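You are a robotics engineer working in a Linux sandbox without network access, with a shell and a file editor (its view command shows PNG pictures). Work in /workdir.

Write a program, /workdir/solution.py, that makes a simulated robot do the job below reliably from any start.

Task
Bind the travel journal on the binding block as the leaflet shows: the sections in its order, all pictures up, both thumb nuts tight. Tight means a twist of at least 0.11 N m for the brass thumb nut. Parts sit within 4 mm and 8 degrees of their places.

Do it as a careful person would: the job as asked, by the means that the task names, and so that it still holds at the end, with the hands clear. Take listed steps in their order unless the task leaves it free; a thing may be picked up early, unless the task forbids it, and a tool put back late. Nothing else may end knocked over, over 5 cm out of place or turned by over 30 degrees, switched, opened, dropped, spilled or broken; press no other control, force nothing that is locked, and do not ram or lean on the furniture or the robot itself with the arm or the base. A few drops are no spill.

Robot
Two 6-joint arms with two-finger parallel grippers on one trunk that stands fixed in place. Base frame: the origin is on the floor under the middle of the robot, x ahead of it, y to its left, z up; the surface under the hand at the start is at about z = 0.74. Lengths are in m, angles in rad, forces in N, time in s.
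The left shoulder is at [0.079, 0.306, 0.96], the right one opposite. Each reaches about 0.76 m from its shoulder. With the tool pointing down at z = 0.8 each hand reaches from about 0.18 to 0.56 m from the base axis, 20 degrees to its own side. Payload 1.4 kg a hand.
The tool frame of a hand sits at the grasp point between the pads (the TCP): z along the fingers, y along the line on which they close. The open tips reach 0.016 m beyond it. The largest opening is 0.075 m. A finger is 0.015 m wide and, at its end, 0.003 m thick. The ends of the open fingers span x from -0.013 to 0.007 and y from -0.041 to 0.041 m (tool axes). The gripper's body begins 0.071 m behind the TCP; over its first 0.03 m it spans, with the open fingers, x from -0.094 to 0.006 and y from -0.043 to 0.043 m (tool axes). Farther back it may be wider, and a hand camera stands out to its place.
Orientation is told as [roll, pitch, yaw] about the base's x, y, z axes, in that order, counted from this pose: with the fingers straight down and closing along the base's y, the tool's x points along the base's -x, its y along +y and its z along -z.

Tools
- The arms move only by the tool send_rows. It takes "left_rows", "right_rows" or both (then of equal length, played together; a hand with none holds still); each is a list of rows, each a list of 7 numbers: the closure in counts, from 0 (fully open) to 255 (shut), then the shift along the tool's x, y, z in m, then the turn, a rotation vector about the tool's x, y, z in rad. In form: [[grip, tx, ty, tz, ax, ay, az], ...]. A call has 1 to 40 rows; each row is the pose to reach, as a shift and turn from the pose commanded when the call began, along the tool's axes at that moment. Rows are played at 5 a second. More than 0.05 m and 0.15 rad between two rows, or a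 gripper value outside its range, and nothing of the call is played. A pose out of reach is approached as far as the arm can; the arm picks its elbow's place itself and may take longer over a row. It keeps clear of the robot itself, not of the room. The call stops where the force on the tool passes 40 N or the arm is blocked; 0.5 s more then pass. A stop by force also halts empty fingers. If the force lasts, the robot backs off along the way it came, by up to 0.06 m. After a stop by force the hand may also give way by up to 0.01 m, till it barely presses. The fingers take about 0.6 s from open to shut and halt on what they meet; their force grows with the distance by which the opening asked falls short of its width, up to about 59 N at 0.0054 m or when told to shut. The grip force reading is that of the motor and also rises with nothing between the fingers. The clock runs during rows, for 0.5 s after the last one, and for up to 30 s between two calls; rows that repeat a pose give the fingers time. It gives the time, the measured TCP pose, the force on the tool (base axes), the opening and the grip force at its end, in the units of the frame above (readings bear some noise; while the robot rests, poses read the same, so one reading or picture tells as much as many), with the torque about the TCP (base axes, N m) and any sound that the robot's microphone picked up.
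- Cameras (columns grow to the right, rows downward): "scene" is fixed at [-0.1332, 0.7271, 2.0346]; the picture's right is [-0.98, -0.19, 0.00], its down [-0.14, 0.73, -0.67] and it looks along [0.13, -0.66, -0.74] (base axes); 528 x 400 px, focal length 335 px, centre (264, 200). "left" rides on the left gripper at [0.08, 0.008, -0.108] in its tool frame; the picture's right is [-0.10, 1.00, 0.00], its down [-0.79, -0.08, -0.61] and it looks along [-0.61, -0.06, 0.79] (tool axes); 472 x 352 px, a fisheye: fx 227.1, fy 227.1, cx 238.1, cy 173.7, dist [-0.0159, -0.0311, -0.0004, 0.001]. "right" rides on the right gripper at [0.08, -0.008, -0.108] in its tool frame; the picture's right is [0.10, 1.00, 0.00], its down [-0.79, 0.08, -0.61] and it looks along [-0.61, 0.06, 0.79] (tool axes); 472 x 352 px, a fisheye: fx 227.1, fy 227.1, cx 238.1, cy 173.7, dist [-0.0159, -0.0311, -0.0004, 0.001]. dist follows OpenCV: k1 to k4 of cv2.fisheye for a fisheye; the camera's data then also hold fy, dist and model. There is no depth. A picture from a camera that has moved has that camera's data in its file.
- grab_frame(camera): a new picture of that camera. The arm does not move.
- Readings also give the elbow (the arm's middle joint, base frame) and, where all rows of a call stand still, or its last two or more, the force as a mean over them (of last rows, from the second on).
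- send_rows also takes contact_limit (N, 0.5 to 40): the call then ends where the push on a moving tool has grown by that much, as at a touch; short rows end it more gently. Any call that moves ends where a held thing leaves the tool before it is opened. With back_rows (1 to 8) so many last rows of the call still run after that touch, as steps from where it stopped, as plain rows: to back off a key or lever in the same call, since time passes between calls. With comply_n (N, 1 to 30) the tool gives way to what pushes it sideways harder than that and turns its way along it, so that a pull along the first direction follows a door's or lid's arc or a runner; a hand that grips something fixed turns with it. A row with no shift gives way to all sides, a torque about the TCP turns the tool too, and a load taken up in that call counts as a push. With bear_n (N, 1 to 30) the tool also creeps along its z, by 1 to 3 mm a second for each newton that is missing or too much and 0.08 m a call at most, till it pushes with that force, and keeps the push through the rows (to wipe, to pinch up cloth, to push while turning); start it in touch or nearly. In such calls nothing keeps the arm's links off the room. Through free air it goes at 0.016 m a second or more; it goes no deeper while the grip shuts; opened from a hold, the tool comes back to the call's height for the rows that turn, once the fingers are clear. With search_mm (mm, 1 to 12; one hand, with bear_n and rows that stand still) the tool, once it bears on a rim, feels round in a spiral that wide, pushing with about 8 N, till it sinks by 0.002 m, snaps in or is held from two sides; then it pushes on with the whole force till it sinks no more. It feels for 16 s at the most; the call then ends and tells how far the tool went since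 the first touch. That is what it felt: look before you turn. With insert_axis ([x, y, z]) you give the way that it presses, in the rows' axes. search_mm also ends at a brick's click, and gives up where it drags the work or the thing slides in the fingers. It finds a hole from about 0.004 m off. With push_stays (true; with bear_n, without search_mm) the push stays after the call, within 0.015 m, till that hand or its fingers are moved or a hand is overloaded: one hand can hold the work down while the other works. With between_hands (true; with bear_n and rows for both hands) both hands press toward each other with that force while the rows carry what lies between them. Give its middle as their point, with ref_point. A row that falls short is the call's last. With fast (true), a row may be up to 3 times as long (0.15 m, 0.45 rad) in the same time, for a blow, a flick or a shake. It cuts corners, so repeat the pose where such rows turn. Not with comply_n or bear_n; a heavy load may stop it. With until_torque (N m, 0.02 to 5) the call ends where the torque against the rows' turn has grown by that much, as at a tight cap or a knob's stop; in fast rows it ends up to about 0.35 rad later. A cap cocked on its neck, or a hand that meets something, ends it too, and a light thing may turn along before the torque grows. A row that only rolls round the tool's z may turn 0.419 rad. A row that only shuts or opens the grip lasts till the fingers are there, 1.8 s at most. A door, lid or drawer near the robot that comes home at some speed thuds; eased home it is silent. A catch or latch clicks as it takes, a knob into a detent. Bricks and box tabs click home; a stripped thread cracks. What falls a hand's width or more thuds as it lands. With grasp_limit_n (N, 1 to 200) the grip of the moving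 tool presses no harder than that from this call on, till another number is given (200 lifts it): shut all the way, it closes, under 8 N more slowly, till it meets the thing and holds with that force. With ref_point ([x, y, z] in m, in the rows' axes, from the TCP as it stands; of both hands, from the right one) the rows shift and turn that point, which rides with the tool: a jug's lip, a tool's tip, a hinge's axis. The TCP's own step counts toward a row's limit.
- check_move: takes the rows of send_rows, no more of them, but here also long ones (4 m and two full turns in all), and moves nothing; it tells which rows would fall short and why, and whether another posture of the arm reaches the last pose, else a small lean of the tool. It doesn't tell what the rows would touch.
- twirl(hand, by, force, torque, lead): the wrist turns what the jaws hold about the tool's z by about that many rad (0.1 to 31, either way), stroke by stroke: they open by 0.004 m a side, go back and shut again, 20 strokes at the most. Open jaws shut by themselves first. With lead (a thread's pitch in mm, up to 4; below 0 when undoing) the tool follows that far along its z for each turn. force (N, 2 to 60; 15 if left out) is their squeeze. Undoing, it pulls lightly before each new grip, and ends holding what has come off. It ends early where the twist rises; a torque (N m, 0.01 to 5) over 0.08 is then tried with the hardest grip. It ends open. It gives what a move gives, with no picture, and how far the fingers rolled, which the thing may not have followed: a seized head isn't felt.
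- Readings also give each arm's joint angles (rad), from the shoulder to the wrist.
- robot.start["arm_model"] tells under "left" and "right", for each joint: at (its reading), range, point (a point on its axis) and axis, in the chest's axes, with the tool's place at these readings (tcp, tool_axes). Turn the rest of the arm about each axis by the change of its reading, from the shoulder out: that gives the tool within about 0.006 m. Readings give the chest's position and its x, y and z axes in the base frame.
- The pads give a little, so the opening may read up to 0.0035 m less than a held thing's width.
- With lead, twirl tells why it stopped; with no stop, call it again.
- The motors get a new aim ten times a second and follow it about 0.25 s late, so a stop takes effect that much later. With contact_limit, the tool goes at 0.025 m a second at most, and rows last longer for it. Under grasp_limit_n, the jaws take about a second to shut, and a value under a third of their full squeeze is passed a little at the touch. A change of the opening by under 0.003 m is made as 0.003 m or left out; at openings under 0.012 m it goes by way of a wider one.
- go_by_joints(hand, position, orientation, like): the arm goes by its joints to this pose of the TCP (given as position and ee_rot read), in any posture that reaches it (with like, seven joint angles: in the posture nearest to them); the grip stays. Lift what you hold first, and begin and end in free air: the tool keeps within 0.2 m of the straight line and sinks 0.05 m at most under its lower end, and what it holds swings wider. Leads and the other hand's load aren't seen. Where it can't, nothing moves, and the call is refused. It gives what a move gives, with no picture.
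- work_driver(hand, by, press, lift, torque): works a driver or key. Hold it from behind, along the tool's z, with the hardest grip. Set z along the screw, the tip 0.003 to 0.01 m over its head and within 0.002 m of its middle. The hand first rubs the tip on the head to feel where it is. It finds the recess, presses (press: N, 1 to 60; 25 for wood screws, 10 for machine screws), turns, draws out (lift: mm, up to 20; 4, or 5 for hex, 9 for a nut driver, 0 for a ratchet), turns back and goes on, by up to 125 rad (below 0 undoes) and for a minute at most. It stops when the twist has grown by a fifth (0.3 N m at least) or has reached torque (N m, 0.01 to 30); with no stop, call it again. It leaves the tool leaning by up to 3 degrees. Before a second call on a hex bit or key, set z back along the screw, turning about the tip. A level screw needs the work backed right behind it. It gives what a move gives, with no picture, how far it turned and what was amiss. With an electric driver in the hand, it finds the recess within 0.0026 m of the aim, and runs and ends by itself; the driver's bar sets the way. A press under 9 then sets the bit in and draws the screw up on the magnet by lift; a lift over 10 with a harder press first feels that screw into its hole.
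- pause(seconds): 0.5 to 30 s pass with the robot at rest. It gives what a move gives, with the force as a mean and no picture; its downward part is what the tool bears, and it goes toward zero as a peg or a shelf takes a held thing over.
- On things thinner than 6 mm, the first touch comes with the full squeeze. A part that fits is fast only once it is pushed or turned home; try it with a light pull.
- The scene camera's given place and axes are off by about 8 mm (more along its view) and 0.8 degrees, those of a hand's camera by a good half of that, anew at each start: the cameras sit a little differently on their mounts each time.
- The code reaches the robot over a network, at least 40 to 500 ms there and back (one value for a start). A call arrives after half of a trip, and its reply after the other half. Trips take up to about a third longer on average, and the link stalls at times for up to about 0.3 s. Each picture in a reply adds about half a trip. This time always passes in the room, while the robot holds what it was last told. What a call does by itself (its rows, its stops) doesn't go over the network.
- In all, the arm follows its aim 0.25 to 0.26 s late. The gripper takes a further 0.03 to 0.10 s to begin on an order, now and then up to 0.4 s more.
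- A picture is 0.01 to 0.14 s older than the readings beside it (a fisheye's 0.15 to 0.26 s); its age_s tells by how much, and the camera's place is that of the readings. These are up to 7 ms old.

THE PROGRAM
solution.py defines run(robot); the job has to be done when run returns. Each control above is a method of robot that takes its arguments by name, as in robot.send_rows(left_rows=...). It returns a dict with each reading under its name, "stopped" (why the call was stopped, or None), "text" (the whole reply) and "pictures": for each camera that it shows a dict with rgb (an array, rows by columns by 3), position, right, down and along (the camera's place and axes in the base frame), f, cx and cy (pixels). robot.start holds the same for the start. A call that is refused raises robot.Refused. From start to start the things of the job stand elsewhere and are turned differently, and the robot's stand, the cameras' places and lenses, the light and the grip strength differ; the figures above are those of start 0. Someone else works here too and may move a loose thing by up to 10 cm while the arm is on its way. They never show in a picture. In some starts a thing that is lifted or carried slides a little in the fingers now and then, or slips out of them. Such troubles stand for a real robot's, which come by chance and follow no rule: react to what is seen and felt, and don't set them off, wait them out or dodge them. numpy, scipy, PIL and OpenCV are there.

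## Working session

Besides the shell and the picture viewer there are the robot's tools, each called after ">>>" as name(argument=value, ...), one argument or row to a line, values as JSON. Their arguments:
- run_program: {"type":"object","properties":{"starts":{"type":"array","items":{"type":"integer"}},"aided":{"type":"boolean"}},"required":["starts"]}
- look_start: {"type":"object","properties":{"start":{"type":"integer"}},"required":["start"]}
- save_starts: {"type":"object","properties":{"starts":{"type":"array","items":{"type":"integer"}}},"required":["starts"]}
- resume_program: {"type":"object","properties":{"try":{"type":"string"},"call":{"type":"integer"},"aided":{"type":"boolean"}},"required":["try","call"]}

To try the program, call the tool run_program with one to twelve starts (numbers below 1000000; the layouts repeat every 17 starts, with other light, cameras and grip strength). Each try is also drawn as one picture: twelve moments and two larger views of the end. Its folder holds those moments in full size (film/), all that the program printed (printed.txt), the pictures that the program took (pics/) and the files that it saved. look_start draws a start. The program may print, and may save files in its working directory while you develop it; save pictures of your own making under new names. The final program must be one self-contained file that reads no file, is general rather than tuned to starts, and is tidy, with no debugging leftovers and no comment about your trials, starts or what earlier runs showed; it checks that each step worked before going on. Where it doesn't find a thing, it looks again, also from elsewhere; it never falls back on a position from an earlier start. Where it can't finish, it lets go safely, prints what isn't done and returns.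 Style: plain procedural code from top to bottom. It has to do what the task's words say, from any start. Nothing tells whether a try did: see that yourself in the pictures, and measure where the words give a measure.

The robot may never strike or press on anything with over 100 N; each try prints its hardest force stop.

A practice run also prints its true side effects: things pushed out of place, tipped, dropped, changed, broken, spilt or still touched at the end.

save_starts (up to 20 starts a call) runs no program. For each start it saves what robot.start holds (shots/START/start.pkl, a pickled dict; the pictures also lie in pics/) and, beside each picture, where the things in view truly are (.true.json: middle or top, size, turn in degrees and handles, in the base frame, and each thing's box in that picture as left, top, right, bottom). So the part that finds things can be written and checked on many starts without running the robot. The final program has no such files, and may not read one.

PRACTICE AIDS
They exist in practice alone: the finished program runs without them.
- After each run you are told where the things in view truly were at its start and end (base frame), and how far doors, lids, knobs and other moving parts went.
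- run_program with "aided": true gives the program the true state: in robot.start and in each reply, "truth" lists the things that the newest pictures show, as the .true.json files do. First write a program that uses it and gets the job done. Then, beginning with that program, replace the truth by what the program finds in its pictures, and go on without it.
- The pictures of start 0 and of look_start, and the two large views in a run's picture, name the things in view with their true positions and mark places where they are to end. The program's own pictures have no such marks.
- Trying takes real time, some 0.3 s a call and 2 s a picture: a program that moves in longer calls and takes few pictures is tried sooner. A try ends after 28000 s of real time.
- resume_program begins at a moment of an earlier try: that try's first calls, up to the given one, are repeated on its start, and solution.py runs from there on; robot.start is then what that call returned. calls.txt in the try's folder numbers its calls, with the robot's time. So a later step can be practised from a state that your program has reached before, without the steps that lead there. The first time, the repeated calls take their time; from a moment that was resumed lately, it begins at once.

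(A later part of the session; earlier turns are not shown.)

>>> run_program(
  starts=[102,103,104,105,106,107,108,109,110,111,112,113],
  aided=false,
)

```text
start 102: the program ran to its end; ended at 2790 s after 1016 calls; force stops 0; side effects: none; picture: runs/043_start102/film.png
truly, at the start (base frame, m): binding block middle [0.523, -0.023, 0.755], turned -92.0 degrees; brass post bar middle [0.682, -0.164, 0.77], turned 166.0 degrees; black back cover middle [0.375, -0.048, 0.756], turned -72.0 degrees; purple journal section middle [0.439, -0.26, 0.756], turned -90.0 degrees; yellow journal section middle [0.484, 0.186, 0.756], turned -81.0 degrees; teal journal section middle [0.745, 0.227, 0.756], turned -81.0 degrees; red journal section middle [0.527, -0.26, 0.756], turned -90.0 degrees; green journal section middle [0.571, 0.2, 0.756], turned -81.0 degrees; pink journal section middle [0.615, -0.259, 0.756], turned -90.0 degrees; blue journal section middle [0.658, 0.213, 0.756], turned -81.0 degrees; orange journal section middle [0.351, -0.26, 0.756], turned -90.0 degrees; brown front cover middle [0.644, -0.018, 0.756], turned -100.0 degrees; leather washer middle [0.485, -0.388, 0.758], turned 90.0 degrees; leather washer middle [0.535, -0.388, 0.758], turned 90.0 degrees; brass thumb nut middle [0.52, -0.454, 0.746], turned -93.0 degrees; brass thumb nut middle [0.338, -0.392, 0.746], turned -54.0 degrees
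truly, at the end (base frame, m): binding block middle [0.518, -0.024, 0.755], turned -96.0 degrees; black back cover middle [0.519, -0.024, 0.772], turned -95.0 degrees; purple journal section middle [0.519, -0.024, 0.775], turned -95.0 degrees; yellow journal section middle [0.519, -0.024, 0.779], turned -95.0 degrees; teal journal section middle [0.519, -0.023, 0.783], turned -95.0 degrees; red journal section middle [0.519, -0.024, 0.787], turned -95.0 degrees; green journal section middle [0.519, -0.024, 0.791], turned -95.0 degrees; pink journal section middle [0.519, -0.024, 0.795], turned -95.0 degrees; blue journal section middle [0.519, -0.023, 0.799], turned -95.0 degrees; orange journal section middle [0.519, -0.024, 0.803], turned -95.0 degrees; brown front cover middle [0.519, -0.024, 0.807], turned -95.0 degrees; leather washer middle [0.508, 0.051, 0.811], turned -42.0 degrees; leather washer middle [0.543, 0.048, 0.811], turned -157.0 degrees; brass thumb nut middle [0.543, 0.047, 0.82], turned 81.0 degrees; brass thumb nut middle [0.507, 0.05, 0.82], turned 130.0 degrees; red paint tube middle [0.425, -0.549, 0.75], turned -82.0 degrees
truly, parts that move: white card box left front ear turns from 90 (shut) to 0 (open) degrees: -0 at the start, -0 to -0 on the way, -0 at the end; white card box inner wall turns from 90 (shut) to 0 (open) degrees: 0 at the start, 0 to 0 on the way, 0 at the end
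The journal is bound. The nuts took 0.25 and 0.32 N m, as read.
calls 1016 t 2790 pictures 210 mishaps 0

start 103: the program ran to its end; ended at 1874 s after 716 calls; force stops 0; side effects: none; picture: runs/043_start103/film.png
truly, at the start (base frame, m): binding block middle [0.421, 0.02, 0.755], turned -90.0 degrees; brass post bar middle [0.353, -0.402, 0.77], turned 85.0 degrees; black back cover middle [0.272, 0.005, 0.756], turned -85.0 degrees; purple journal section middle [0.388, -0.195, 0.756], turned -87.0 degrees; yellow journal section middle [0.295, 0.229, 0.756], turned -83.0 degrees; teal journal section middle [0.557, 0.262, 0.756], turned -83.0 degrees; red journal section middle [0.476, -0.19, 0.756], turned -87.0 degrees; green journal section middle [0.383, 0.24, 0.756], turned -83.0 degrees; pink journal section middle [0.564, -0.185, 0.756], turned -87.0 degrees; blue journal section middle [0.47, 0.251, 0.756], turned -83.0 degrees; orange journal section middle [0.3, -0.199, 0.756], turned -87.0 degrees; brown front cover middle [0.563, 0.039, 0.756], turned -85.0 degrees; leather washer middle [0.394, -0.33, 0.758], turned 90.0 degrees; leather washer middle [0.444, -0.33, 0.758], turned 90.0 degrees; brass thumb nut middle [0.516, -0.371, 0.748], turned -1.0 degrees; brass thumb nut middle [0.429, -0.415, 0.746], turned -68.0 degrees
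truly, at the end (base frame, m): binding block middle [0.422, 0.02, 0.755], turned -90.0 degrees; black back cover middle [0.421, 0.021, 0.772], turned -90.0 degrees; purple journal section middle [0.421, 0.021, 0.775], turned -91.0 degrees; yellow journal section middle [0.421, 0.021, 0.779], turned -91.0 degrees; teal journal section middle [0.421, 0.021, 0.783], turned -91.0 degrees; red journal section middle [0.421, 0.021, 0.787], turned -91.0 degrees; green journal section middle [0.42, 0.021, 0.791], turned -91.0 degrees; pink journal section middle [0.421, 0.021, 0.795], turned -91.0 degrees; blue journal section middle [0.421, 0.02, 0.799], turned -91.0 degrees; orange journal section middle [0.42, 0.02, 0.803], turned -91.0 degrees; brown front cover middle [0.421, 0.021, 0.807], turned -91.0 degrees; leather washer middle [0.439, 0.094, 0.811], turned -47.0 degrees; leather washer middle [0.403, 0.094, 0.811], turned 118.0 degrees; brass thumb nut middle [0.404, 0.094, 0.82], turned -161.0 degrees; brass thumb nut middle [0.44, 0.093, 0.82], turned -55.0 degrees; red paint tube middle [0.325, -0.499, 0.75], turned -82.0 degrees
truly, parts that move: white card box left side turns from 90 (shut) to 0 (open) degrees: 0 at the start, 0 to 0 on the way, 0 at the end; white card box left back ear turns from 90 (shut) to 0 (open) degrees: 0 at the start, 0 to 0 on the way, 0 at the end; white card box left lid wing turns from 90 (shut) to 0 (open) degrees: 0 at the start, 0 to 0 on the way, 0 at the end; white card box left front ear turns from 90 (shut) to 0 (open) degrees: -0 at the start, -0 to -0 on the way, -0 at the end
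The journal is bound. The nuts took 0.26 and 0.30 N m, as read.
calls 716 t 1874 pictures 170 mishaps 2

start 104: the program ran to its end; ended at 2378 s after 925 calls; force stops 0; side effects: none; picture: runs/043_start104/film.png
truly, at the start (base frame, m): binding block middle [0.507, 0.015, 0.755], turned -97.0 degrees; brass post bar middle [0.347, -0.328, 0.77], turned -156.0 degrees; black back cover middle [0.361, 0.006, 0.756], turned -77.0 degrees; purple journal section middle [0.461, -0.195, 0.756], turned -90.0 degrees; yellow journal section middle [0.394, 0.313, 0.756], turned -107.0 degrees; teal journal section middle [0.646, 0.234, 0.756], turned -107.0 degrees; red journal section middle [0.549, -0.195, 0.756], turned -90.0 degrees; green journal section middle [0.478, 0.286, 0.756], turned -107.0 degrees; pink journal section middle [0.637, -0.195, 0.756], turned -90.0 degrees; blue journal section middle [0.562, 0.26, 0.756], turned -107.0 degrees; orange journal section middle [0.373, -0.195, 0.756], turned -90.0 degrees; brown front cover middle [0.634, 0.033, 0.756], turned -78.0 degrees; leather washer middle [0.518, -0.328, 0.758], turned 91.0 degrees; leather washer middle [0.568, -0.328, 0.758], turned 91.0 degrees; brass thumb nut middle [0.708, -0.383, 0.746], turned -103.0 degrees; brass thumb nut middle [0.402, -0.423, 0.746], turned 36.0 degrees
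truly, at the end (base frame, m): binding block middle [0.508, 0.015, 0.755], turned -97.0 degrees; black back cover middle [0.507, 0.016, 0.772], turned -97.0 degrees; purple journal section middle [0.507, 0.015, 0.775], turned -97.0 degrees; yellow journal section middle [0.507, 0.015, 0.779], turned -97.0 degrees; teal journal section middle [0.507, 0.015, 0.783], turned -97.0 degrees; red journal section middle [0.507, 0.015, 0.787], turned -97.0 degrees; green journal section middle [0.508, 0.015, 0.791], turned -98.0 degrees; pink journal section middle [0.508, 0.015, 0.795], turned -98.0 degrees; blue journal section middle [0.507, 0.015, 0.799], turned -98.0 degrees; orange journal section middle [0.507, 0.015, 0.803], turned -97.0 degrees; brown front cover middle [0.507, 0.015, 0.807], turned -98.0 degrees; leather washer middle [0.535, 0.085, 0.811], turned 166.0 degrees; leather washer middle [0.499, 0.09, 0.811], turned -29.0 degrees; brass thumb nut middle [0.499, 0.09, 0.82], turned -160.0 degrees; brass thumb nut middle [0.534, 0.085, 0.82], turned 107.0 degrees; red paint tube middle [0.425, -0.499, 0.75], turned -82.0 degrees
truly, parts that move: white card box left front ear turns from 90 (shut) to 0 (open) degrees: -0 at the start, -0 to -0 on the way, -0 at the end; white card box inner wall turns from 90 (shut) to 0 (open) degrees: 0 at the start, 0 to 0 on the way, 0 at the end; white card box left side turns from 90 (shut) to 0 (open) degrees: 0 at the start, 0 to 0 on the way, 0 at the end
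The journal is bound. The nuts took 0.26 and 0.35 N m, as read.
calls 925 t 2378 pictures 216 mishaps 0

start 105: the program ran to its end; ended at 1785 s after 750 calls; force stops 0; side effects: none; picture: runs/043_start105/film.png
truly, at the start (base frame, m): binding block middle [0.46, 0.064, 0.755], turned -99.0 degrees; brass post bar middle [0.309, -0.304, 0.77], turned -116.0 degrees; black back cover middle [0.305, 0.105, 0.756], turned -93.0 degrees; purple journal section middle [0.384, -0.153, 0.756], turned -89.0 degrees; yellow journal section middle [0.334, 0.378, 0.756], turned -102.0 degrees; teal journal section middle [0.592, 0.324, 0.756], turned -102.0 degrees; red journal section middle [0.472, -0.151, 0.756], turned -89.0 degrees; green journal section middle [0.42, 0.36, 0.756], turned -102.0 degrees; pink journal section middle [0.56, -0.149, 0.756], turned -89.0 degrees; blue journal section middle [0.506, 0.342, 0.756], turned -102.0 degrees; orange journal section middle [0.296, -0.154, 0.756], turned -89.0 degrees; brown front cover middle [0.602, 0.058, 0.756], turned -104.0 degrees; leather washer middle [0.474, -0.288, 0.758], turned 90.0 degrees; leather washer middle [0.524, -0.288, 0.758], turned 90.0 degrees; brass thumb nut middle [0.589, -0.264, 0.754], turned 152.0 degrees; brass thumb nut middle [0.572, -0.385, 0.746], turned 157.0 degrees
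truly, at the end (base frame, m): binding block middle [0.46, 0.064, 0.755], turned -99.0 degrees; black back cover middle [0.459, 0.064, 0.772], turned -99.0 degrees; purple journal section middle [0.459, 0.065, 0.775], turned -99.0 degrees; yellow journal section middle [0.459, 0.065, 0.779], turned -99.0 degrees; teal journal section middle [0.459, 0.064, 0.783], turned -99.0 degrees; red journal section middle [0.459, 0.064, 0.787], turned -99.0 degrees; green journal section middle [0.459, 0.065, 0.791], turned -99.0 degrees; pink journal section middle [0.459, 0.065, 0.795], turned -99.0 degrees; blue journal section middle [0.459, 0.065, 0.799], turned -99.0 degrees; orange journal section middle [0.458, 0.065, 0.803], turned -99.0 degrees; brown front cover middle [0.458, 0.065, 0.807], turned -99.0 degrees; leather washer middle [0.488, 0.133, 0.811], turned -51.0 degrees; leather washer middle [0.453, 0.14, 0.811], turned -56.0 degrees; brass thumb nut middle [0.453, 0.139, 0.82], turned 18.0 degrees; brass thumb nut middle [0.488, 0.133, 0.82], turned 180.0 degrees; red paint tube middle [0.375, -0.449, 0.75], turned -82.0 degrees
truly, parts that move: white card box left side turns from 90 (shut) to 0 (open) degrees: 0 at the start, 0 to 0 on the way, 0 at the end; white card box left back ear turns from 90 (shut) to 0 (open) degrees: 0 at the start, 0 to 0 on the way, 0 at the end; white card box left lid wing turns from 90 (shut) to 0 (open) degrees: 0 at the start, 0 to 0 on the way, 0 at the end; white card box left front ear turns from 90 (shut) to 0 (open) degrees: -0 at the start, -0 to -0 on the way, -0 at the end; white card box inner wall turns from 90 (shut) to 0 (open) degrees: 0 at the start, 0 to 0 on the way, 0 at the end; white card box front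 wall turns from 90 (shut) to 0 (open) degrees: -0 at the start, -0 to -0 on the way, -0 at the end
The journal is bound. The nuts took 0.30 and 0.25 N m, as read.
calls 750 t 1785 pictures 175 mishaps 0

start 106: the program ran to its end; ended at 2148 s after 969 calls; force stops 0; side effects: none; picture: runs/043_start106/film.png
truly, at the start (base frame, m): binding block middle [0.451, 0.174, 0.755], turned -86.0 degrees; brass post bar middle [0.719, -0.143, 0.746], turned 43.0 degrees; black back cover middle [0.318, 0.199, 0.756], turned -102.0 degrees; purple journal section middle [0.407, -0.038, 0.756], turned -88.0 degrees; yellow journal section middle [0.353, 0.434, 0.756], turned -102.0 degrees; teal journal section middle [0.611, 0.379, 0.756], turned -102.0 degrees; red journal section middle [0.495, -0.034, 0.756], turned -88.0 degrees; green journal section middle [0.439, 0.415, 0.756], turned -102.0 degrees; pink journal section middle [0.582, -0.031, 0.756], turned -88.0 degrees; blue journal section middle [0.525, 0.397, 0.756], turned -102.0 degrees; orange journal section middle [0.319, -0.041, 0.756], turned -88.0 degrees; brown front cover middle [0.617, 0.183, 0.756], turned -77.0 degrees; leather washer middle [0.549, -0.214, 0.758], turned 99.0 degrees; brass thumb nut middle [0.284, -0.19, 0.746], turned 90.0 degrees; brass thumb nut middle [0.257, 0.005, 0.746], turned 159.0 degrees; drying rest middle [0.318, 0.199, 0.747], turned -102.0 degrees
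truly, at the end (base frame, m): binding block middle [0.452, 0.174, 0.755], turned -86.0 degrees; purple journal section middle [0.451, 0.174, 0.775], turned -86.0 degrees; yellow journal section middle [0.452, 0.174, 0.779], turned -86.0 degrees; teal journal section middle [0.451, 0.174, 0.783], turned -86.0 degrees; red journal section middle [0.451, 0.174, 0.787], turned -86.0 degrees; green journal section middle [0.452, 0.174, 0.791], turned -86.0 degrees; blue journal section middle [0.451, 0.174, 0.799], turned -86.0 degrees; brown front cover middle [0.45, 0.174, 0.807], turned -86.0 degrees; leather washer middle [0.464, 0.248, 0.811], turned -4.0 degrees; leather washer middle [0.429, 0.245, 0.811], turned -41.0 degrees; brass thumb nut middle [0.429, 0.245, 0.82], turned 12.0 degrees; brass thumb nut middle [0.464, 0.247, 0.82], turned 17.0 degrees; white card box left front ear middle [0.364, -0.481, 0.741], turned to -0.0 degrees (shut 90.0, open 0.0); red paint tube middle [0.375, -0.348, 0.75], turned -82.0 degrees; white card box inner wall middle [0.315, -0.6, 0.741], turned to 0.0 degrees (shut 90.0, open 0.0); white card box wall top middle [0.341, -0.6, 0.741], turned to -0.0 degrees (shut 90.0, open 0.0)
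truly, parts that move: white card box left side turns from 90 (shut) to 0 (open) degrees: 0 at the start, 0 to 0 on the way, 0 at the end; white card box left front ear turns from 90 (shut) to 0 (open) degrees: -0 at the start, -0 to -0 on the way, -0 at the end; white card box left back ear turns from 90 (shut) to 0 (open) degrees: 0 at the start, 0 to 0 on the way, 0 at the end; white card box left lid wing turns from 90 (shut) to 0 (open) degrees: 0 at the start, 0 to 0 on the way, 0 at the end; white card box inner wall turns from 90 (shut) to 0 (open) degrees: 0 at the start, 0 to 0 on the way, 0 at the end; white card box front wall turns from 90 (shut) to 0 (open) degrees: -0 at the start, -0 to -0 on the way, -0 at the end; white card box wall top turns from 90 (shut) to 0 (open) degrees: -0 at the start, -0 to -0 on the way, -0 at the end
The journal is bound. The nuts took 0.29 and 0.31 N m, as read.
calls 969 t 2148 pictures 234 mishaps 2

start 107: the program ran to its end; ended at 1835 s after 685 calls; force stops 0; side effects: none; picture: runs/043_start107/film.png
truly, at the start (base frame, m): binding block middle [0.366, 0.013, 0.755], turned -89.0 degrees; brass post bar middle [0.519, -0.366, 0.77], turned -75.0 degrees; black back cover middle [0.25, 0.062, 0.756], turned -103.0 degrees; purple journal section middle [0.297, -0.195, 0.756], turned -92.0 degrees; yellow journal section middle [0.214, 0.269, 0.756], turned -88.0 degrees; teal journal section middle [0.478, 0.278, 0.756], turned -88.0 degrees; red journal section middle [0.385, -0.198, 0.756], turned -92.0 degrees; green journal section middle [0.302, 0.272, 0.756], turned -88.0 degrees; pink journal section middle [0.472, -0.202, 0.756], turned -92.0 degrees; blue journal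 section middle [0.39, 0.275, 0.756], turned -88.0 degrees; orange journal section middle [0.209, -0.192, 0.756], turned -92.0 degrees; brown front cover middle [0.5, -0.011, 0.756], turned -99.0 degrees; leather washer middle [0.287, -0.353, 0.758], turned 94.0 degrees; leather washer middle [0.337, -0.35, 0.758], turned 94.0 degrees; brass thumb nut middle [0.233, -0.068, 0.746], turned -12.0 degrees; brass thumb nut middle [0.471, -0.46, 0.746], turned 52.0 degrees
truly, at the end (base frame, m): binding block middle [0.366, 0.013, 0.755], turned -89.0 degrees; black back cover middle [0.364, 0.012, 0.772], turned -90.0 degrees; purple journal section middle [0.364, 0.013, 0.775], turned -89.0 degrees; yellow journal section middle [0.364, 0.013, 0.779], turned -90.0 degrees; teal journal section middle [0.365, 0.013, 0.783], turned -90.0 degrees; red journal section middle [0.364, 0.013, 0.787], turned -89.0 degrees; green journal section middle [0.364, 0.012, 0.791], turned -90.0 degrees; pink journal section middle [0.365, 0.013, 0.795], turned -90.0 degrees; blue journal section middle [0.364, 0.013, 0.799], turned -90.0 degrees; orange journal section middle [0.364, 0.013, 0.803], turned -90.0 degrees; brown front cover middle [0.363, 0.013, 0.807], turned -90.0 degrees; leather washer middle [0.346, 0.086, 0.811], turned 66.0 degrees; leather washer middle [0.382, 0.086, 0.811], turned -29.0 degrees; brass thumb nut middle [0.382, 0.086, 0.82], turned -46.0 degrees; brass thumb nut middle [0.346, 0.086, 0.82], turned 69.0 degrees; red paint tube middle [0.275, -0.498, 0.75], turned -82.0 degrees
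The journal is bound. The nuts took 0.26 and 0.34 N m, as read.
calls 685 t 1834 pictures 161 mishaps 0

start 108: the program ran to its end; ended at 1598 s after 703 calls; force stops 0; side effects: none; picture: runs/043_start108/film.png
truly, at the start (base frame, m): binding block middle [0.408, 0.07, 0.755], turned -91.0 degrees; brass post bar middle [0.561, -0.361, 0.77], turned 125.0 degrees; black back cover middle [0.257, 0.059, 0.756], turned -86.0 degrees; purple journal section middle [0.386, -0.15, 0.756], turned -89.0 degrees; yellow journal section middle [0.278, 0.28, 0.756], turned -90.0 degrees; teal journal section middle [0.542, 0.281, 0.756], turned -90.0 degrees; red journal section middle [0.474, -0.148, 0.756], turned -89.0 degrees; green journal section middle [0.366, 0.28, 0.756], turned -90.0 degrees; pink journal section middle [0.562, -0.146, 0.756], turned -89.0 degrees; blue journal section middle [0.454, 0.281, 0.756], turned -90.0 degrees; orange journal section middle [0.298, -0.151, 0.756], turned -89.0 degrees; brown front cover middle [0.566, 0.052, 0.756], turned -73.0 degrees; leather washer middle [0.385, -0.288, 0.758], turned 90.0 degrees; leather washer middle [0.435, -0.288, 0.758], turned 90.0 degrees; brass thumb nut middle [0.26, -0.354, 0.746], turned 176.0 degrees; brass thumb nut middle [0.323, -0.002, 0.746], turned 9.0 degrees
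truly, at the end (base frame, m): binding block middle [0.408, 0.07, 0.755], turned -92.0 degrees; black back cover middle [0.408, 0.071, 0.772], turned -92.0 degrees; purple journal section middle [0.408, 0.071, 0.775], turned -91.0 degrees; yellow journal section middle [0.408, 0.07, 0.779], turned -92.0 degrees; teal journal section middle [0.408, 0.07, 0.783], turned -91.0 degrees; red journal section middle [0.408, 0.071, 0.787], turned -92.0 degrees; green journal section middle [0.408, 0.07, 0.791], turned -92.0 degrees; pink journal section middle [0.408, 0.07, 0.795], turned -92.0 degrees; orange journal section middle [0.407, 0.071, 0.803], turned -92.0 degrees; brown front cover middle [0.407, 0.071, 0.807], turned -92.0 degrees; leather washer middle [0.427, 0.143, 0.811], turned -117.0 degrees; leather washer middle [0.392, 0.144, 0.811], turned 116.0 degrees; brass thumb nut middle [0.392, 0.144, 0.82], turned 72.0 degrees; brass thumb nut middle [0.428, 0.143, 0.82], turned -31.0 degrees; red paint tube middle [0.325, -0.449, 0.75], turned -82.0 degrees; white card box left front ear middle [0.314, -0.581, 0.741], turned to -0.0 degrees (shut 90.0, open 0.0)
truly, parts that move: white card box left back ear turns from 90 (shut) to 0 (open) degrees: 0 at the start, 0 to 0 on the way, 0 at the end; white card box left front ear turns from 90 (shut) to 0 (open) degrees: -0 at the start, -0 to -0 on the way, -0 at the end
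The journal is bound. The nuts took 0.31 and 0.36 N m, as read.
calls 703 t 1598 pictures 162 mishaps 1

start 109: the program ran to its end; ended at 2195 s after 852 calls; force stops 0; side effects: none; picture: runs/043_start109/film.png
truly, at the start (base frame, m): binding block middle [0.512, 0.017, 0.755], turned -96.0 degrees; brass post bar middle [0.618, -0.409, 0.77], turned 21.0 degrees; black back cover middle [0.387, 0.039, 0.756], turned -91.0 degrees; purple journal section middle [0.441, -0.193, 0.756], turned -94.0 degrees; yellow journal section middle [0.369, 0.236, 0.756], turned -83.0 degrees; teal journal section middle [0.631, 0.269, 0.756], turned -83.0 degrees; red journal section middle [0.529, -0.199, 0.756], turned -94.0 degrees; green journal section middle [0.456, 0.247, 0.756], turned -83.0 degrees; pink journal section middle [0.616, -0.206, 0.756], turned -94.0 degrees; blue journal section middle [0.543, 0.258, 0.756], turned -83.0 degrees; orange journal section middle [0.353, -0.186, 0.756], turned -94.0 degrees; brown front cover middle [0.664, -0.009, 0.756], turned -100.0 degrees; leather washer middle [0.485, -0.338, 0.758], turned 90.0 degrees; leather washer middle [0.535, -0.338, 0.758], turned 90.0 degrees; brass thumb nut middle [0.48, -0.412, 0.746], turned -169.0 degrees; brass thumb nut middle [0.325, -0.305, 0.746], turned -111.0 degrees
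truly, at the end (base frame, m): binding block middle [0.512, 0.017, 0.755], turned -96.0 degrees; black back cover middle [0.511, 0.017, 0.772], turned -97.0 degrees; purple journal section middle [0.511, 0.017, 0.775], turned -97.0 degrees; yellow journal section middle [0.511, 0.017, 0.779], turned -97.0 degrees; teal journal section middle [0.511, 0.018, 0.783], turned -97.0 degrees; red journal section middle [0.511, 0.017, 0.787], turned -97.0 degrees; green journal section middle [0.511, 0.018, 0.791], turned -97.0 degrees; pink journal section middle [0.511, 0.018, 0.795], turned -97.0 degrees; blue journal section middle [0.511, 0.017, 0.799], turned -96.0 degrees; orange journal section middle [0.511, 0.017, 0.803], turned -97.0 degrees; brown front cover middle [0.511, 0.018, 0.807], turned -97.0 degrees; leather washer middle [0.502, 0.092, 0.811], turned 162.0 degrees; leather washer middle [0.538, 0.089, 0.811], turned -44.0 degrees; brass thumb nut middle [0.537, 0.088, 0.82], turned -125.0 degrees; brass thumb nut middle [0.502, 0.091, 0.82], turned 2.0 degrees; red paint tube middle [0.425, -0.499, 0.75], turned -82.0 degrees
truly, parts that move: white card box left front ear turns from 90 (shut) to 0 (open) degrees: -0 at the start, -0 to -0 on the way, -0 at the end; white card box left side turns from 90 (shut) to 0 (open) degrees: 0 at the start, 0 to 0 on the way, 0 at the end; white card box inner wall turns from 90 (shut) to 0 (open) degrees: 0 at the start, 0 to 0 on the way, 0 at the end
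The journal is bound. The nuts took 0.28 and 0.31 N m, as read.
calls 852 t 2194 pictures 184 mishaps 0

start 110: the program ran to its end; ended at 1939 s after 807 calls; force stops 0; side effects: none; picture: runs/043_start110/film.png
truly, at the start (base frame, m): binding block middle [0.498, 0.091, 0.755], turned -84.0 degrees; brass post bar middle [0.492, -0.361, 0.77], turned 105.0 degrees; black back cover middle [0.369, 0.078, 0.756], turned -81.0 degrees; purple journal section middle [0.462, -0.132, 0.756], turned -95.0 degrees; yellow journal section middle [0.385, 0.349, 0.756], turned -99.0 degrees; teal journal section middle [0.646, 0.307, 0.756], turned -99.0 degrees; red journal section middle [0.549, -0.14, 0.756], turned -95.0 degrees; green journal section middle [0.472, 0.335, 0.756], turned -99.0 degrees; pink journal section middle [0.637, -0.148, 0.756], turned -95.0 degrees; blue journal section middle [0.559, 0.321, 0.756], turned -99.0 degrees; orange journal section middle [0.374, -0.124, 0.756], turned -95.0 degrees; brown front cover middle [0.615, 0.057, 0.756], turned -84.0 degrees; leather washer middle [0.486, -0.282, 0.758], turned 90.0 degrees; leather washer middle [0.536, -0.282, 0.758], turned 90.0 degrees; brass thumb nut middle [0.681, -0.3, 0.746], turned -8.0 degrees; drying rest middle [0.369, 0.078, 0.747], turned -81.0 degrees
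truly, at the end (base frame, m): binding block middle [0.498, 0.091, 0.755], turned -84.0 degrees; black back cover middle [0.498, 0.091, 0.772], turned -84.0 degrees; purple journal section middle [0.498, 0.091, 0.775], turned -84.0 degrees; yellow journal section middle [0.498, 0.091, 0.779], turned -84.0 degrees; teal journal section middle [0.498, 0.091, 0.783], turned -84.0 degrees; red journal section middle [0.498, 0.091, 0.787], turned -84.0 degrees; green journal section middle [0.498, 0.091, 0.791], turned -84.0 degrees; pink journal section middle [0.497, 0.091, 0.795], turned -84.0 degrees; blue journal section middle [0.497, 0.091, 0.799], turned -84.0 degrees; orange journal section middle [0.498, 0.091, 0.803], turned -85.0 degrees; brown front cover middle [0.497, 0.092, 0.807], turned -84.0 degrees; leather washer middle [0.508, 0.166, 0.811], turned 159.0 degrees; leather washer middle [0.473, 0.163, 0.811], turned -18.0 degrees; brass thumb nut middle [0.509, 0.165, 0.82], turned -84.0 degrees; brass thumb nut middle [0.473, 0.162, 0.82], turned -176.0 degrees; red paint tube middle [0.425, -0.449, 0.75], turned -82.0 degrees
truly, parts that move: white card box left front ear turns from 90 (shut) to 0 (open) degrees: -0 at the start, -0 to -0 on the way, -0 at the end; white card box inner wall turns from 90 (shut) to 0 (open) degrees: 0 at the start, 0 to 0 on the way, 0 at the end
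The journal is bound. The nuts took 0.26 and 0.29 N m, as read.
calls 807 t 1939 pictures 174 mishaps 0

start 111: the program ran to its end; ended at 1881 s after 703 calls; force stops 0; side effects: none; picture: runs/043_start111/film.png
truly, at the start (base frame, m): binding block middle [0.486, 0.167, 0.755], turned -89.0 degrees; brass post bar middle [0.557, -0.255, 0.77], turned -159.0 degrees; black back cover middle [0.366, 0.168, 0.756], turned -96.0 degrees; purple journal section middle [0.417, -0.039, 0.756], turned -93.0 degrees; yellow journal section middle [0.337, 0.397, 0.756], turned -94.0 degrees; teal journal section middle [0.6, 0.381, 0.756], turned -94.0 degrees; red journal section middle [0.505, -0.044, 0.756], turned -93.0 degrees; green journal section middle [0.425, 0.392, 0.756], turned -94.0 degrees; pink journal section middle [0.593, -0.049, 0.756], turned -93.0 degrees; blue journal section middle [0.512, 0.386, 0.756], turned -94.0 degrees; orange journal section middle [0.33, -0.034, 0.756], turned -93.0 degrees; brown front cover middle [0.604, 0.167, 0.756], turned -87.0 degrees; leather washer middle [0.435, -0.188, 0.758], turned 90.0 degrees; leather washer middle [0.485, -0.188, 0.758], turned 90.0 degrees; brass thumb nut middle [0.274, -0.147, 0.746], turned -106.0 degrees; brass thumb nut middle [0.338, -0.2, 0.754], turned 6.0 degrees
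truly, at the end (base frame, m): binding block middle [0.485, 0.167, 0.755], turned -89.0 degrees; brass post bar middle [0.484, 0.24, 0.796], turned 90.0 degrees; black back cover middle [0.483, 0.167, 0.772], turned -90.0 degrees; purple journal section middle [0.484, 0.167, 0.775], turned -91.0 degrees; yellow journal section middle [0.484, 0.167, 0.779], turned -90.0 degrees; teal journal section middle [0.484, 0.167, 0.783], turned -91.0 degrees; red journal section middle [0.484, 0.167, 0.787], turned -91.0 degrees; pink journal section middle [0.483, 0.167, 0.795], turned -90.0 degrees; orange journal section middle [0.483, 0.167, 0.803], turned -90.0 degrees; brown front cover middle [0.483, 0.167, 0.807], turned -90.0 degrees; leather washer middle [0.466, 0.24, 0.811], turned -40.0 degrees; leather washer middle [0.502, 0.24, 0.811], turned 170.0 degrees; brass thumb nut middle [0.502, 0.24, 0.82], turned -74.0 degrees; brass thumb nut middle [0.466, 0.24, 0.82], turned -156.0 degrees; white card box left front ear middle [0.364, -0.481, 0.741], turned to -0.0 degrees (shut 90.0, open 0.0); red paint tube middle [0.375, -0.348, 0.75], turned -82.0 degrees
truly, parts that move: white card box left side turns from 90 (shut) to 0 (open) degrees: 0 at the start, 0 to 0 on the way, 0 at the end; white card box left back ear turns from 90 (shut) to 0 (open) degrees: 0 at the start, 0 to 0 on the way, 0 at the end; white card box left lid wing turns from 90 (shut) to 0 (open) degrees: 0 at the start, 0 to 0 on the way, 0 at the end; white card box left front ear turns from 90 (shut) to 0 (open) degrees: -0 at the start, -0 to -0 on the way, -0 at the end; white card box inner wall turns from 90 (shut) to 0 (open) degrees: 0 at the start, 0 to 0 on the way, 0 at the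 end; white card box front wall turns from 90 (shut) to 0 (open) degrees: -0 at the start, -0 to -0 on the way, -0 at the end
The journal is bound. The nuts took 0.27 and 0.33 N m, as read.
calls 703 t 1881 pictures 169 mishaps 0

start 112: the program ran to its end; ended at 2295 s after 833 calls; force stops 0; side effects: none; picture: runs/043_start112/film.png
truly, at the start (base frame, m): binding block middle [0.504, 0.095, 0.755], turned -101.0 degrees; brass post bar middle [0.674, -0.277, 0.77], turned -81.0 degrees; black back cover middle [0.37, 0.039, 0.756], turned -81.0 degrees; purple journal section middle [0.451, -0.156, 0.756], turned -87.0 degrees; yellow journal section middle [0.376, 0.315, 0.756], turned -83.0 degrees; teal journal section middle [0.638, 0.349, 0.756], turned -83.0 degrees; red journal section middle [0.539, -0.151, 0.756], turned -87.0 degrees; green journal section middle [0.464, 0.326, 0.756], turned -83.0 degrees; pink journal section middle [0.627, -0.146, 0.756], turned -87.0 degrees; blue journal section middle [0.551, 0.338, 0.756], turned -83.0 degrees; orange journal section middle [0.363, -0.161, 0.756], turned -87.0 degrees; brown front cover middle [0.659, 0.122, 0.756], turned -79.0 degrees; leather washer middle [0.485, -0.288, 0.758], turned 90.0 degrees; drying rest middle [0.37, 0.039, 0.747], turned -81.0 degrees; red paint tube middle [0.425, -0.449, 0.75], turned -82.0 degrees; white card box left front ear middle [0.414, -0.581, 0.741], turned to -0.0 degrees (shut 90.0, open 0.0)
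truly, at the end (base frame, m): binding block middle [0.504, 0.095, 0.755], turned -101.0 degrees; black back cover middle [0.503, 0.096, 0.772], turned -101.0 degrees; purple journal section middle [0.503, 0.096, 0.775], turned -101.0 degrees; yellow journal section middle [0.503, 0.095, 0.779], turned -102.0 degrees; teal journal section middle [0.503, 0.095, 0.783], turned -102.0 degrees; red journal section middle [0.503, 0.096, 0.787], turned -102.0 degrees; green journal section middle [0.503, 0.096, 0.791], turned -102.0 degrees; pink journal section middle [0.503, 0.096, 0.795], turned -102.0 degrees; blue journal section middle [0.503, 0.095, 0.799], turned -102.0 degrees; orange journal section middle [0.503, 0.096, 0.803], turned -102.0 degrees; brown front cover middle [0.502, 0.096, 0.807], turned -102.0 degrees; leather washer middle [0.536, 0.164, 0.811], turned 148.0 degrees; leather washer middle [0.501, 0.171, 0.811], turned -32.0 degrees; brass thumb nut middle [0.5, 0.171, 0.82], turned -72.0 degrees; brass thumb nut middle [0.536, 0.163, 0.82], turned 145.0 degrees; red paint tube middle [0.425, -0.449, 0.75], turned -82.0 degrees
truly, parts that move: white card box left front ear turns from 90 (shut) to 0 (open) degrees: -0 at the start, -0 to -0 on the way, -0 at the end; white card box inner wall turns from 90 (shut) to 0 (open) degrees: 0 at the start, 0 to 0 on the way, 0 at the end
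The journal is bound. The nuts took 0.28 and 0.27 N m, as read.
calls 833 t 2295 pictures 185 mishaps 2

start 113: the program ran to its end; ended at 2207 s after 884 calls; force stops 0; side effects: none; picture: runs/043_start113/film.png
truly, at the start (base frame, m): binding block middle [0.355, 0.092, 0.755], turned 98.0 degrees; brass post bar middle [0.554, -0.325, 0.778], turned 134.0 degrees; black back cover middle [0.221, 0.074, 0.756], turned -101.0 degrees; purple journal section middle [0.311, -0.137, 0.756], turned -95.0 degrees; yellow journal section middle [0.224, 0.306, 0.756], turned -82.0 degrees; teal journal section middle [0.485, 0.345, 0.756], turned -82.0 degrees; red journal section middle [0.398, -0.145, 0.756], turned -95.0 degrees; green journal section middle [0.311, 0.319, 0.756], turned -82.0 degrees; pink journal section middle [0.486, -0.153, 0.756], turned -95.0 degrees; blue journal section middle [0.398, 0.332, 0.756], turned -82.0 degrees; orange journal section middle [0.223, -0.13, 0.756], turned -95.0 degrees; brown front cover middle [0.482, 0.086, 0.756], turned -78.0 degrees; leather washer middle [0.425, -0.316, 0.758], turned 97.0 degrees; leather washer middle [0.475, -0.31, 0.758], turned 97.0 degrees; brass thumb nut middle [0.285, -0.249, 0.746], turned -85.0 degrees; drying rest middle [0.221, 0.074, 0.747], turned -101.0 degrees
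truly, at the end (base frame, m): binding block middle [0.355, 0.092, 0.755], turned 98.0 degrees; black back cover middle [0.359, 0.093, 0.772], turned 96.0 degrees; purple journal section middle [0.357, 0.092, 0.775], turned 96.0 degrees; yellow journal section middle [0.356, 0.092, 0.779], turned 98.0 degrees; teal journal section middle [0.357, 0.092, 0.783], turned 97.0 degrees; green journal section middle [0.359, 0.093, 0.791], turned 95.0 degrees; pink journal section middle [0.358, 0.093, 0.795], turned 96.0 degrees; blue journal section middle [0.355, 0.093, 0.799], turned 98.0 degrees; orange journal section middle [0.352, 0.092, 0.803], turned 100.0 degrees; brown front cover middle [0.355, 0.093, 0.806], turned 98.0 degrees; leather washer middle [0.347, 0.017, 0.811], turned 126.0 degrees; brass thumb nut middle [0.285, -0.249, 0.746], turned -85.0 degrees; brass thumb nut middle [0.347, 0.017, 0.826], turned 173.0 degrees; red paint tube middle [0.275, -0.449, 0.75], turned -82.0 degrees; yellow paint tube middle [0.35, -0.449, 0.75], turned -96.0 degrees; white card box left front ear middle [0.264, -0.581, 0.741], turned to -0.0 degrees (shut 90.0, open 0.0)
truly, parts that move: white card box left side turns from 90 (shut) to 0 (open) degrees: 0 at the start, 0 to 0 on the way, 0 at the end; white card box left lid wing turns from 90 (shut) to 0 (open) degrees: 0 at the start, 0 to 0 on the way, 0 at the end; white card box left front ear turns from 90 (shut) to 0 (open) degrees: -0 at the start, -0 to -0 on the way, -0 at the end; white card box inner wall turns from 90 (shut) to 0 (open) degrees: 0 at the start, 0 to 0 on the way, 0 at the end; white card box front wall turns from 90 (shut) to 0 (open) degrees: -0 at the start, -0 to -0 on the way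, -0 at the end
Stopped, as the first nut is not to be found. Not done: the first nut on; the second nut on; the stack evened up; the first nut tight; the second nut tight; the first nut tight; the second nut tight; the stack straight on the block.
calls 884 t 2207 pictures 294 mishaps 8
```

```bash
cd /workdir; grep "!!\|STOPPED\|SOUND" runs/043_*/trace.txt | cut -c1-220; awk '/checkpoint 11/{f=1} f' runs/043_start113/trace.txt | cut -c1-170 | head -150
```

```text
runs/043_start103/trace.txt: 261    649  [STOPPED send_rows: stopped in row 8 (left hand): the held thing left the tool; the commanded pose is now the measured one]
runs/043_start103/trace.txt: 263    651  !! lay_plate: the left arm was stopped: stopped in row 8 (left hand): the held thing left the tool; the commanded pose is now the measured one
runs/043_start103/trace.txt: 549   1423  [STOPPED send_rows: stopped in row 9 (left hand): the held thing left the tool; the commanded pose is now the measured one]
runs/043_start103/trace.txt: 551   1425  !! swing: the left arm was stopped: stopped in row 9 (left hand): the held thing left the tool; the commanded pose is now the measured one
runs/043_start106/trace.txt: 439    874  !! lay_plate: the pink does not go over the posts
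runs/043_start106/trace.txt: 507   1019  [STOPPED send_rows: stopped in row 6 (left hand): the held thing left the tool; the commanded pose is now the measured one]
runs/043_start106/trace.txt: 509   1020  !! lay_plate: the left arm was stopped: stopped in row 6 (left hand): the held thing left the tool; the commanded pose is now the measured one
runs/043_start108/trace.txt: 206    440   [STOPPED send_rows: stopped in row 7 (left hand): the held thing left the tool; the commanded pose is now the measured one]
runs/043_start108/trace.txt: 208    442   !! pick: the left arm was stopped: stopped in row 7 (left hand): the held thing left the tool; the commanded pose is now the measured one
runs/043_start112/trace.txt: 317    858   [STOPPED send_rows: stopped in row 7 (left hand): the held thing left the tool; the commanded pose is now the measured one]
runs/043_start112/trace.txt: 319    860   !! pick: the left arm was stopped: stopped in row 7 (left hand): the held thing left the tool; the commanded pose is now the measured one
runs/043_start112/trace.txt: 333    902  [STOPPED send_rows: stopped in row 9 (left hand): the held thing left the tool; the commanded pose is now the measured one]
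runs/043_start112/trace.txt: 335    904  !! lay_plate: the left arm was stopped: stopped in row 9 (left hand): the held thing left the tool; the commanded pose is now the measured one
runs/043_start113/trace.txt: 340    886   !! slide: the right arm was stopped: a pose was out of reach
runs/043_start113/trace.txt: 463   1195  !! put_washer: the second washer is not on its post
runs/043_start113/trace.txt: 539   1381  !! put_nut: the first nut is not on its post
runs/043_start113/trace.txt: 619   1562  !! put_nut: the first nut is not to be found
runs/043_start113/trace.txt: 686   1724  !! put_nut: the first nut is not to be found
runs/043_start113/trace.txt: 752   1880  !! put_nut: the first nut is not to be found
runs/043_start113/trace.txt: 816   2034  !! put_nut: the first nut is not to be found
runs/043_start113/trace.txt: 880   2187  !! put_nut: the first nut is not to be found
 412   1059 ## checkpoint 11
 412   1059 put_washer first washer [-73.  18.   0.]
 412   1059  inspect_small first washer
 416   1070   fit_small  -> fit s1.00 v1.00 m1.00 <423.8 -316.9 754.9 y0.0 l0.0>
 418   1078   fit_small  -> fit s1.00 v1.00 m1.00 <421.8 -316.1 757.0 y0.0 l0.0>
 418   1078   inspect_small -> True
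 418   1078  plan_move  -> R c0.0 p[0. 0. 0.] t0 r0 y-75
 418   1078  pick first washer R c0.0 p[0. 0. 0.] t0 r0 y-75
 420   1086   fit_small  -> fit s0.97 v1.00 m0.97 <424.2 -315.2 757.8 y0.5 l0.0>
 420   1086   see first washer -> <424.2 -315.2 757.8 y0.5 l0.0>
 420   1086   feel_floor  -> <424.2 -315.2 757.8 y0.5 l0.0>
 421   1089   settle  -> 0.6447
 422   1092   shut -> 17.0
 424   1094   see_held  -> 0.0003774
 424   1094   pick -> True
 426   1101  see_held  -> 0.000203
 426   1101  see block 0.12 -> None
 426   1101  fit_outline  -> fit s0.81 v1.00 m0.00 <365.2 20.5 766.0 y97.5 l0.1>
 426   1101  look_at_block  -> (,<355.1 92.5 770.0 y97.9 l0.0>)
 429   1107  settle  -> 0.3033
 430   1110  too_high  -> -0.005553
 431   1112  too_high  -> -0.01043
 434   1116  fit_small  -> fit s0.79 v1.00 m0.67 <347.4 17.4 814.3 y97.9 l0.0>
 434   1116 ## checkpoint 12
 434   1116 put_washer second washer [-73. -18.   0.]
 434   1116  inspect_small second washer
 437   1123   fit_small  -> fit s1.00 v1.00 m1.00 <473.8 -307.4 755.2 y0.0 l0.0>
 439   1131   fit_small  -> fit s1.00 v1.00 m1.00 <472.2 -310.2 756.6 y-0.0 l0.0>
 439   1131   inspect_small -> True
 439   1131  plan_move  -> R c0.1 p[0. 0. 0.] t0 r0 y-90
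 439   1131  pick second washer R c0.1 p[0. 0. 0.] t0 r0 y-90
 441   1140   fit_small  -> fit s0.42 v1.00 m0.42 <473.5 -309.0 750.5 y-0.0 l0.0>
 441   1140   see second washer -> <473.5 -309.0 750.5 y-0.0 l0.0>
 442   1143   feel_floor  -> <473.7 -310.5 747.7 y-0.0 l0.0>
 446   1150   settle  -> 1.366
 447   1153   shut -> 17.0
 449   1155   see_held  -> 0
 449   1155   pick -> True
 451   1162  see_held  -> 0.005668
 451   1162  fit_outline  -> fit s1.00 v0.14 m0.00 <356.4 93.0 770.0 y98.1 l0.0>
 451   1162  fit_outline  -> fit s1.00 v0.14 m0.00 <356.0 92.8 770.0 y98.1 l0.0>
 451   1162  see block 0.12 -> <356.0 92.8 770.0 y98.1 l0.0>
 451   1162  fit_outline  -> fit s1.00 v1.00 m0.00 <365.8 21.3 766.0 y97.5 l0.1>
 451   1162  look_at_block  -> (,<355.3 93.0 770.0 y98.1 l0.0>)
 452   1165  settle  -> 0.4277
 453   1169  too_high  -> -0.006489
 453   1169  too_high  -> -0.006489
 456   1172  fit_small  -> fit s0.24 v1.00 m0.00 <384.2 21.7 811.3 y97.9 l0.0>
 460   1184  fit_small  -> fit s0.39 v1.00 m0.00 <385.0 21.3 811.0 y97.9 l0.0>
 463   1195  fit_small  -> fit s0.30 v1.00 m0.00 <384.3 24.2 811.1 y97.9 l0.0>
 463   1195  !! put_washer: the second washer is not on its post
 463   1195 free_hands 
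 465   1199 put_washer second washer [-73. -18.   0.]
 465   1199  inspect_small second washer
 467   1202   fit_small  -> fit s0.22 v0.55 m0.00 <382.1 21.3 822.0 y44.9 l0.2>
 470   1212   fit_small  -> fit s0.94 v1.00 m0.94 <368.7 41.3 810.7 y0.0 l0.0>
 472   1217   fit_small  -> fit s1.00 v1.00 m1.00 <368.2 39.8 809.7 y-0.0 l0.1>
 472   1217   inspect_small -> True
 472   1217  plan_move  -> L c0.0 p[0. 0. 0.] t0 r0 y45
 472   1217  pick second washer L c0.0 p[0. 0. 0.] t0 r0 y45
 474   1224   fit_small  -> fit s0.97 v1.00 m0.97 <368.2 40.5 811.4 y0.0 l0.0>
 474   1224   see second washer -> <368.2 40.5 811.4 y0.0 l0.0>
 475   1227   feel_floor  -> <368.2 40.5 811.3 y0.0 l0.0>
 479   1234   settle  -> 1.192
 480   1236   shut -> 16.1
 482   1239   see_held  -> 0.0006923
 482   1239   pick -> True
 484   1243  see_held  -> 0
 484   1243  fit_outline  -> fit s1.00 v0.39 m0.00 <355.4 92.3 769.2 y98.0 l0.2>
 484   1243  fit_outline  -> fit s1.00 v0.39 m0.00 <355.3 92.3 769.2 y98.0 l0.1>
 484   1243  see block 0.12 -> <355.3 92.3 769.2 y98.0 l0.0>
 484   1243  fit_outline  -> fit s0.75 v1.00 m0.00 <365.9 20.8 765.2 y96.8 l0.1>
 484   1243  look_at_block  -> (,<355.5 92.7 769.5 y98.0 l0.0>)
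 487   1249  settle  -> 0.2903
 488   1253  too_high  -> -0.006963
 488   1253  too_high  -> -0.006963
 491   1256  fit_small  -> fit s0.79 v1.00 m0.63 <383.4 23.4 812.5 y97.9 l0.0>
 491   1256 ## checkpoint 13
 491   1256 put_nut first nut [-73.  18.   0.]
 491   1256  inspect_small first nut
 495   1268   fit_small  -> fit s1.00 v1.00 m1.00 <679.9 -152.1 743.3 y0.4 l0.0>
 497   1274   fit_small  -> fit s1.00 v1.00 m1.00 <680.1 -152.4 743.8 y0.3 l0.0>
 497   1274   inspect_small -> True
 497   1274  plan_move  -> R c4.3 p[0. 0. 0.] t37 r0 y15
 497   1274  plan_move  -> R c2.5 p[0. 0. 0.] t37 r0 y15 via<372.0 -48.0 751.5 y60.0 l0.0>
 497   1274  pick first nut R c2.5 p[0. 0. 0.] t37 r0 y15 via<372.0 -48.0 751.5 y60.0 l0.0>
 499   1280   fit_small  -> fit s0.84 v1.00 m0.84 <676.7 -152.9 745.2 y0.2 l0.0>
 499   1280   see first nut -> <676.7 -152.9 745.2 y0.2 l0.0>
 500   1284   feel_floor  -> <681.3 -151.3 742.4 y0.2 l0.0>
 504   1292   settle  -> 1.375
 505   1294   shut -> 15.4
 507   1296   see_held  -> 0.0008096
 507   1296   pick -> True
 507   1296  put_down 
 509   1305   see_held  -> 0
 512   1312  plan_move  -> R c0.0 p[0. 0. 0.] t0 r0 y-105
 512   1312  pick first nut R c0.0 p[0. 0. 0.] t0 r0 y-105
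 515   1322   fit_small  -> fit s1.00 v1.00 m1.00 <374.1 -47.6 747.3 y59.8 l0.0>
 515   1322   see first nut -> <374.1 -47.6 747.3 y59.8 l0.0>
 516   1325   feel_floor  -> <374.1 -47.6 747.4 y59.8 l0.0>
 519   1331   settle  -> 0.5762
 520   1333   shut -> 14.7
 522   1336   see_held  -> 0.0003779
 522   1336   pick -> True
 522   1336  feel_nut R .
 525   1344   too_high  -> -0.0003107
 525   1344   see_held  -> 0.0001491
 527   1348  see_held  -> 0.0002144
 527   1348  fit_outline  -> fit s0.00 v0.04 m0.00 <355.1 92.0 770.0 y97.9 l0.0>
 527   1348  see block 0.12 -> None
 527   1348  fit_outline  -> fit s0.62 v1.00 m0.00 <365.0 20.4 766.0 y99.0 l0.1>
 527   1348  look_at_block  -> (,<354.9 92.5 770.0 y97.9 l0.0>)
 528   1352  settle  -> 0.5153
 529   1355  too_high  -> -0.004702
 529   1355  too_high  -> -0.004702
 532   1358  fit_small  -> fit s0.82 v1.00 m0.82 <348.2 19.0 830.4 y97.9 l0.0>
 536   1370  fit_small  -> fit s0.92 v1.00 m0.92 <347.4 18.5 828.9 y98.3 l0.0>
 539   1381  fit_small  -> fit s0.92 v1.00 m0.92 <347.6 17.3 830.9 y97.9 l0.0>
 539   1381  !! put_nut: the first nut is not on its post
 539   1381 free_hands 
 541   1385 put_nut first nut [-73.  18.   0.]
 541   1385  inspect_small first nut
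 543   1388   fit_small  -> fit s1.00 v0.45 m0.56 <348.6 18.0 828.9 y59.9 l0.1>
 546   1398   fit_small  -> fit s1.00 v0.24 m0.00 <346.0 18.8 828.5 y59.9 l0.1>
 548   1402   fit_small  -> fit s0.00 v0.08 m0.00 <348.6 18.0 828.9 y59.9 l0.1>
 548   1402   inspect_small -> False
 558   1426  likely_places (,,,) first nut -> ()
 588   1488  likely_places . first nut -> () (8s cpu)
 619   1562  likely_places . first nut -> () (9s cpu)
 619   1562  !! put_nut: the first nut is not to be found
 619   1562 free_hands 
 621   1574 put_nut first nut [-73.  18.   0.]
 653   1639  likely_places . first nut -> (<344.4 -431.7 747.6 y-6.1 l90.0>) (9s cpu)
 653   1639  inspect_small first nut
 655   1656   fit_small  -> fit s0.46 v1.00 m0.46 <343.3 -430.5 747.6 y-4.9 l90.0>
 657   1663   fit_small  -> fit s0.57 v1.00 m0.32 <342.6 -432.5 747.9 y7.5 l90.0>
 657   1663   inspect_small -> False
 686   1724  likely_places . first nut -> () (11s cpu)
 686   1724  !! put_nut: the first nut is not to be found
 686   1724 free_hands 
 688   1739 put_nut first nut [-73.  18.   0.]
 720   1803  likely_places . first nut -> () (11s cpu)
 752   1880  likely_places . first nut -> () (11s cpu)
 752   1880  !! put_nut: the first nut is not to be found
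 752   1880 free_hands 
 754   1895 put_nut first nut [-73.  18.   0.]
 784   1957  likely_places . first nut -> () (10s cpu)
 816   2034  likely_places . first nut -> () (11s cpu)
 816   2034  !! put_nut: the first nut is not to be found
 816   2034 free_hands 
```

View /workdir/runs/043_start113/film.png

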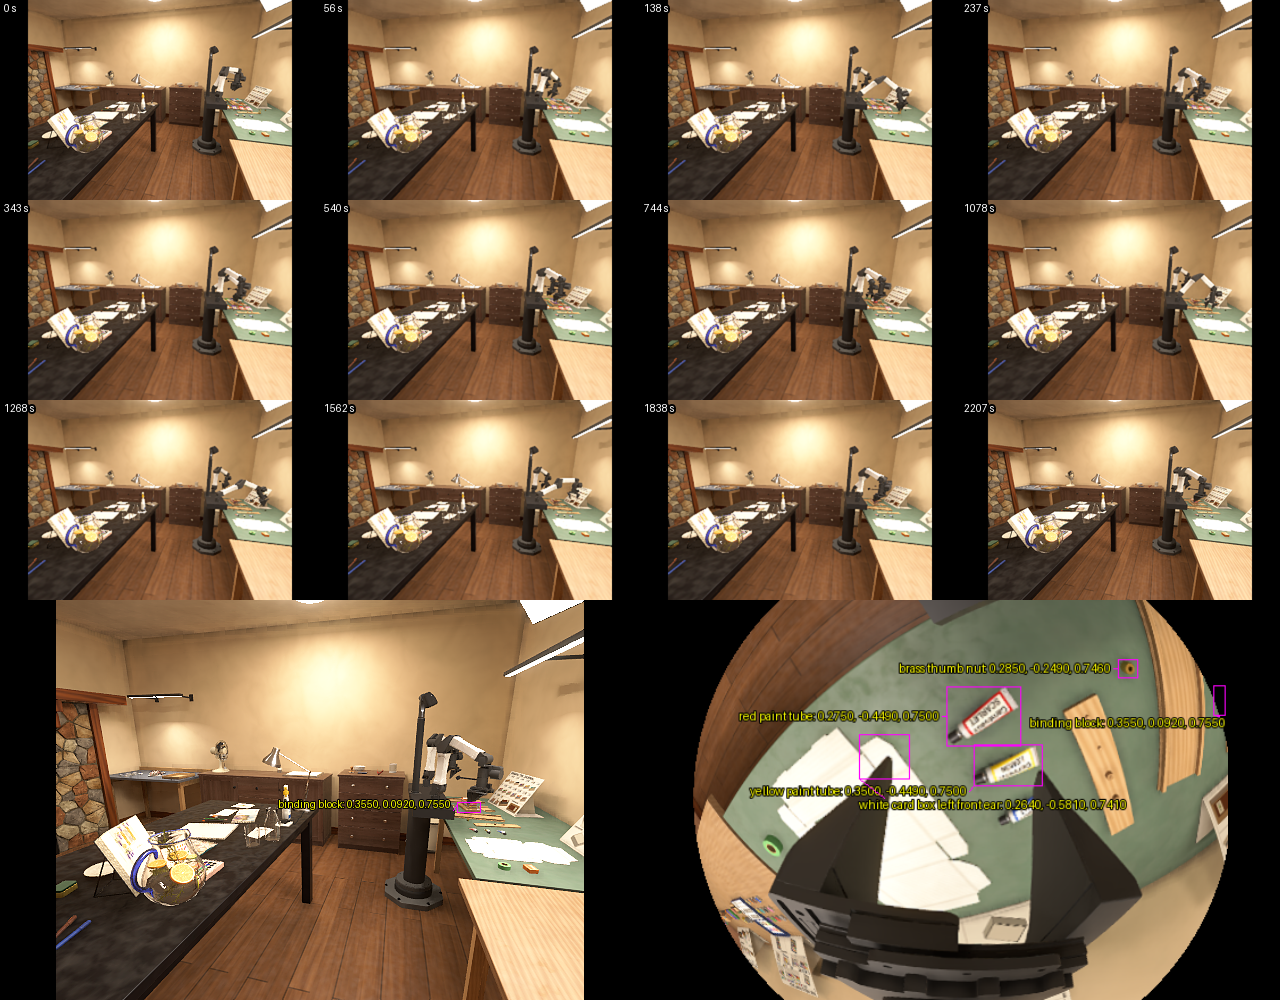

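```bash
cd /workdir && cat sv.py; python sv.py 043_start113 441 449 451 532 536 539 543 546 548
```

```text
# sv.py RUN n1 n2 ... [c=cols] [s=scale]: show views by call number
from dv import *
job,V,log=loadviews(sys.argv[1],False); a=sys.argv[2:]
o={x.split('=')[0]:float(x.split('=')[1]) for x in a if '=' in x}; ns=[int(x) for x in a if '=' not in x]
show([min(V,key=lambda v:abs(v.n-n)) for n in ns],cols=int(o.get('c',3)),sc=o.get('s',1.0))
```

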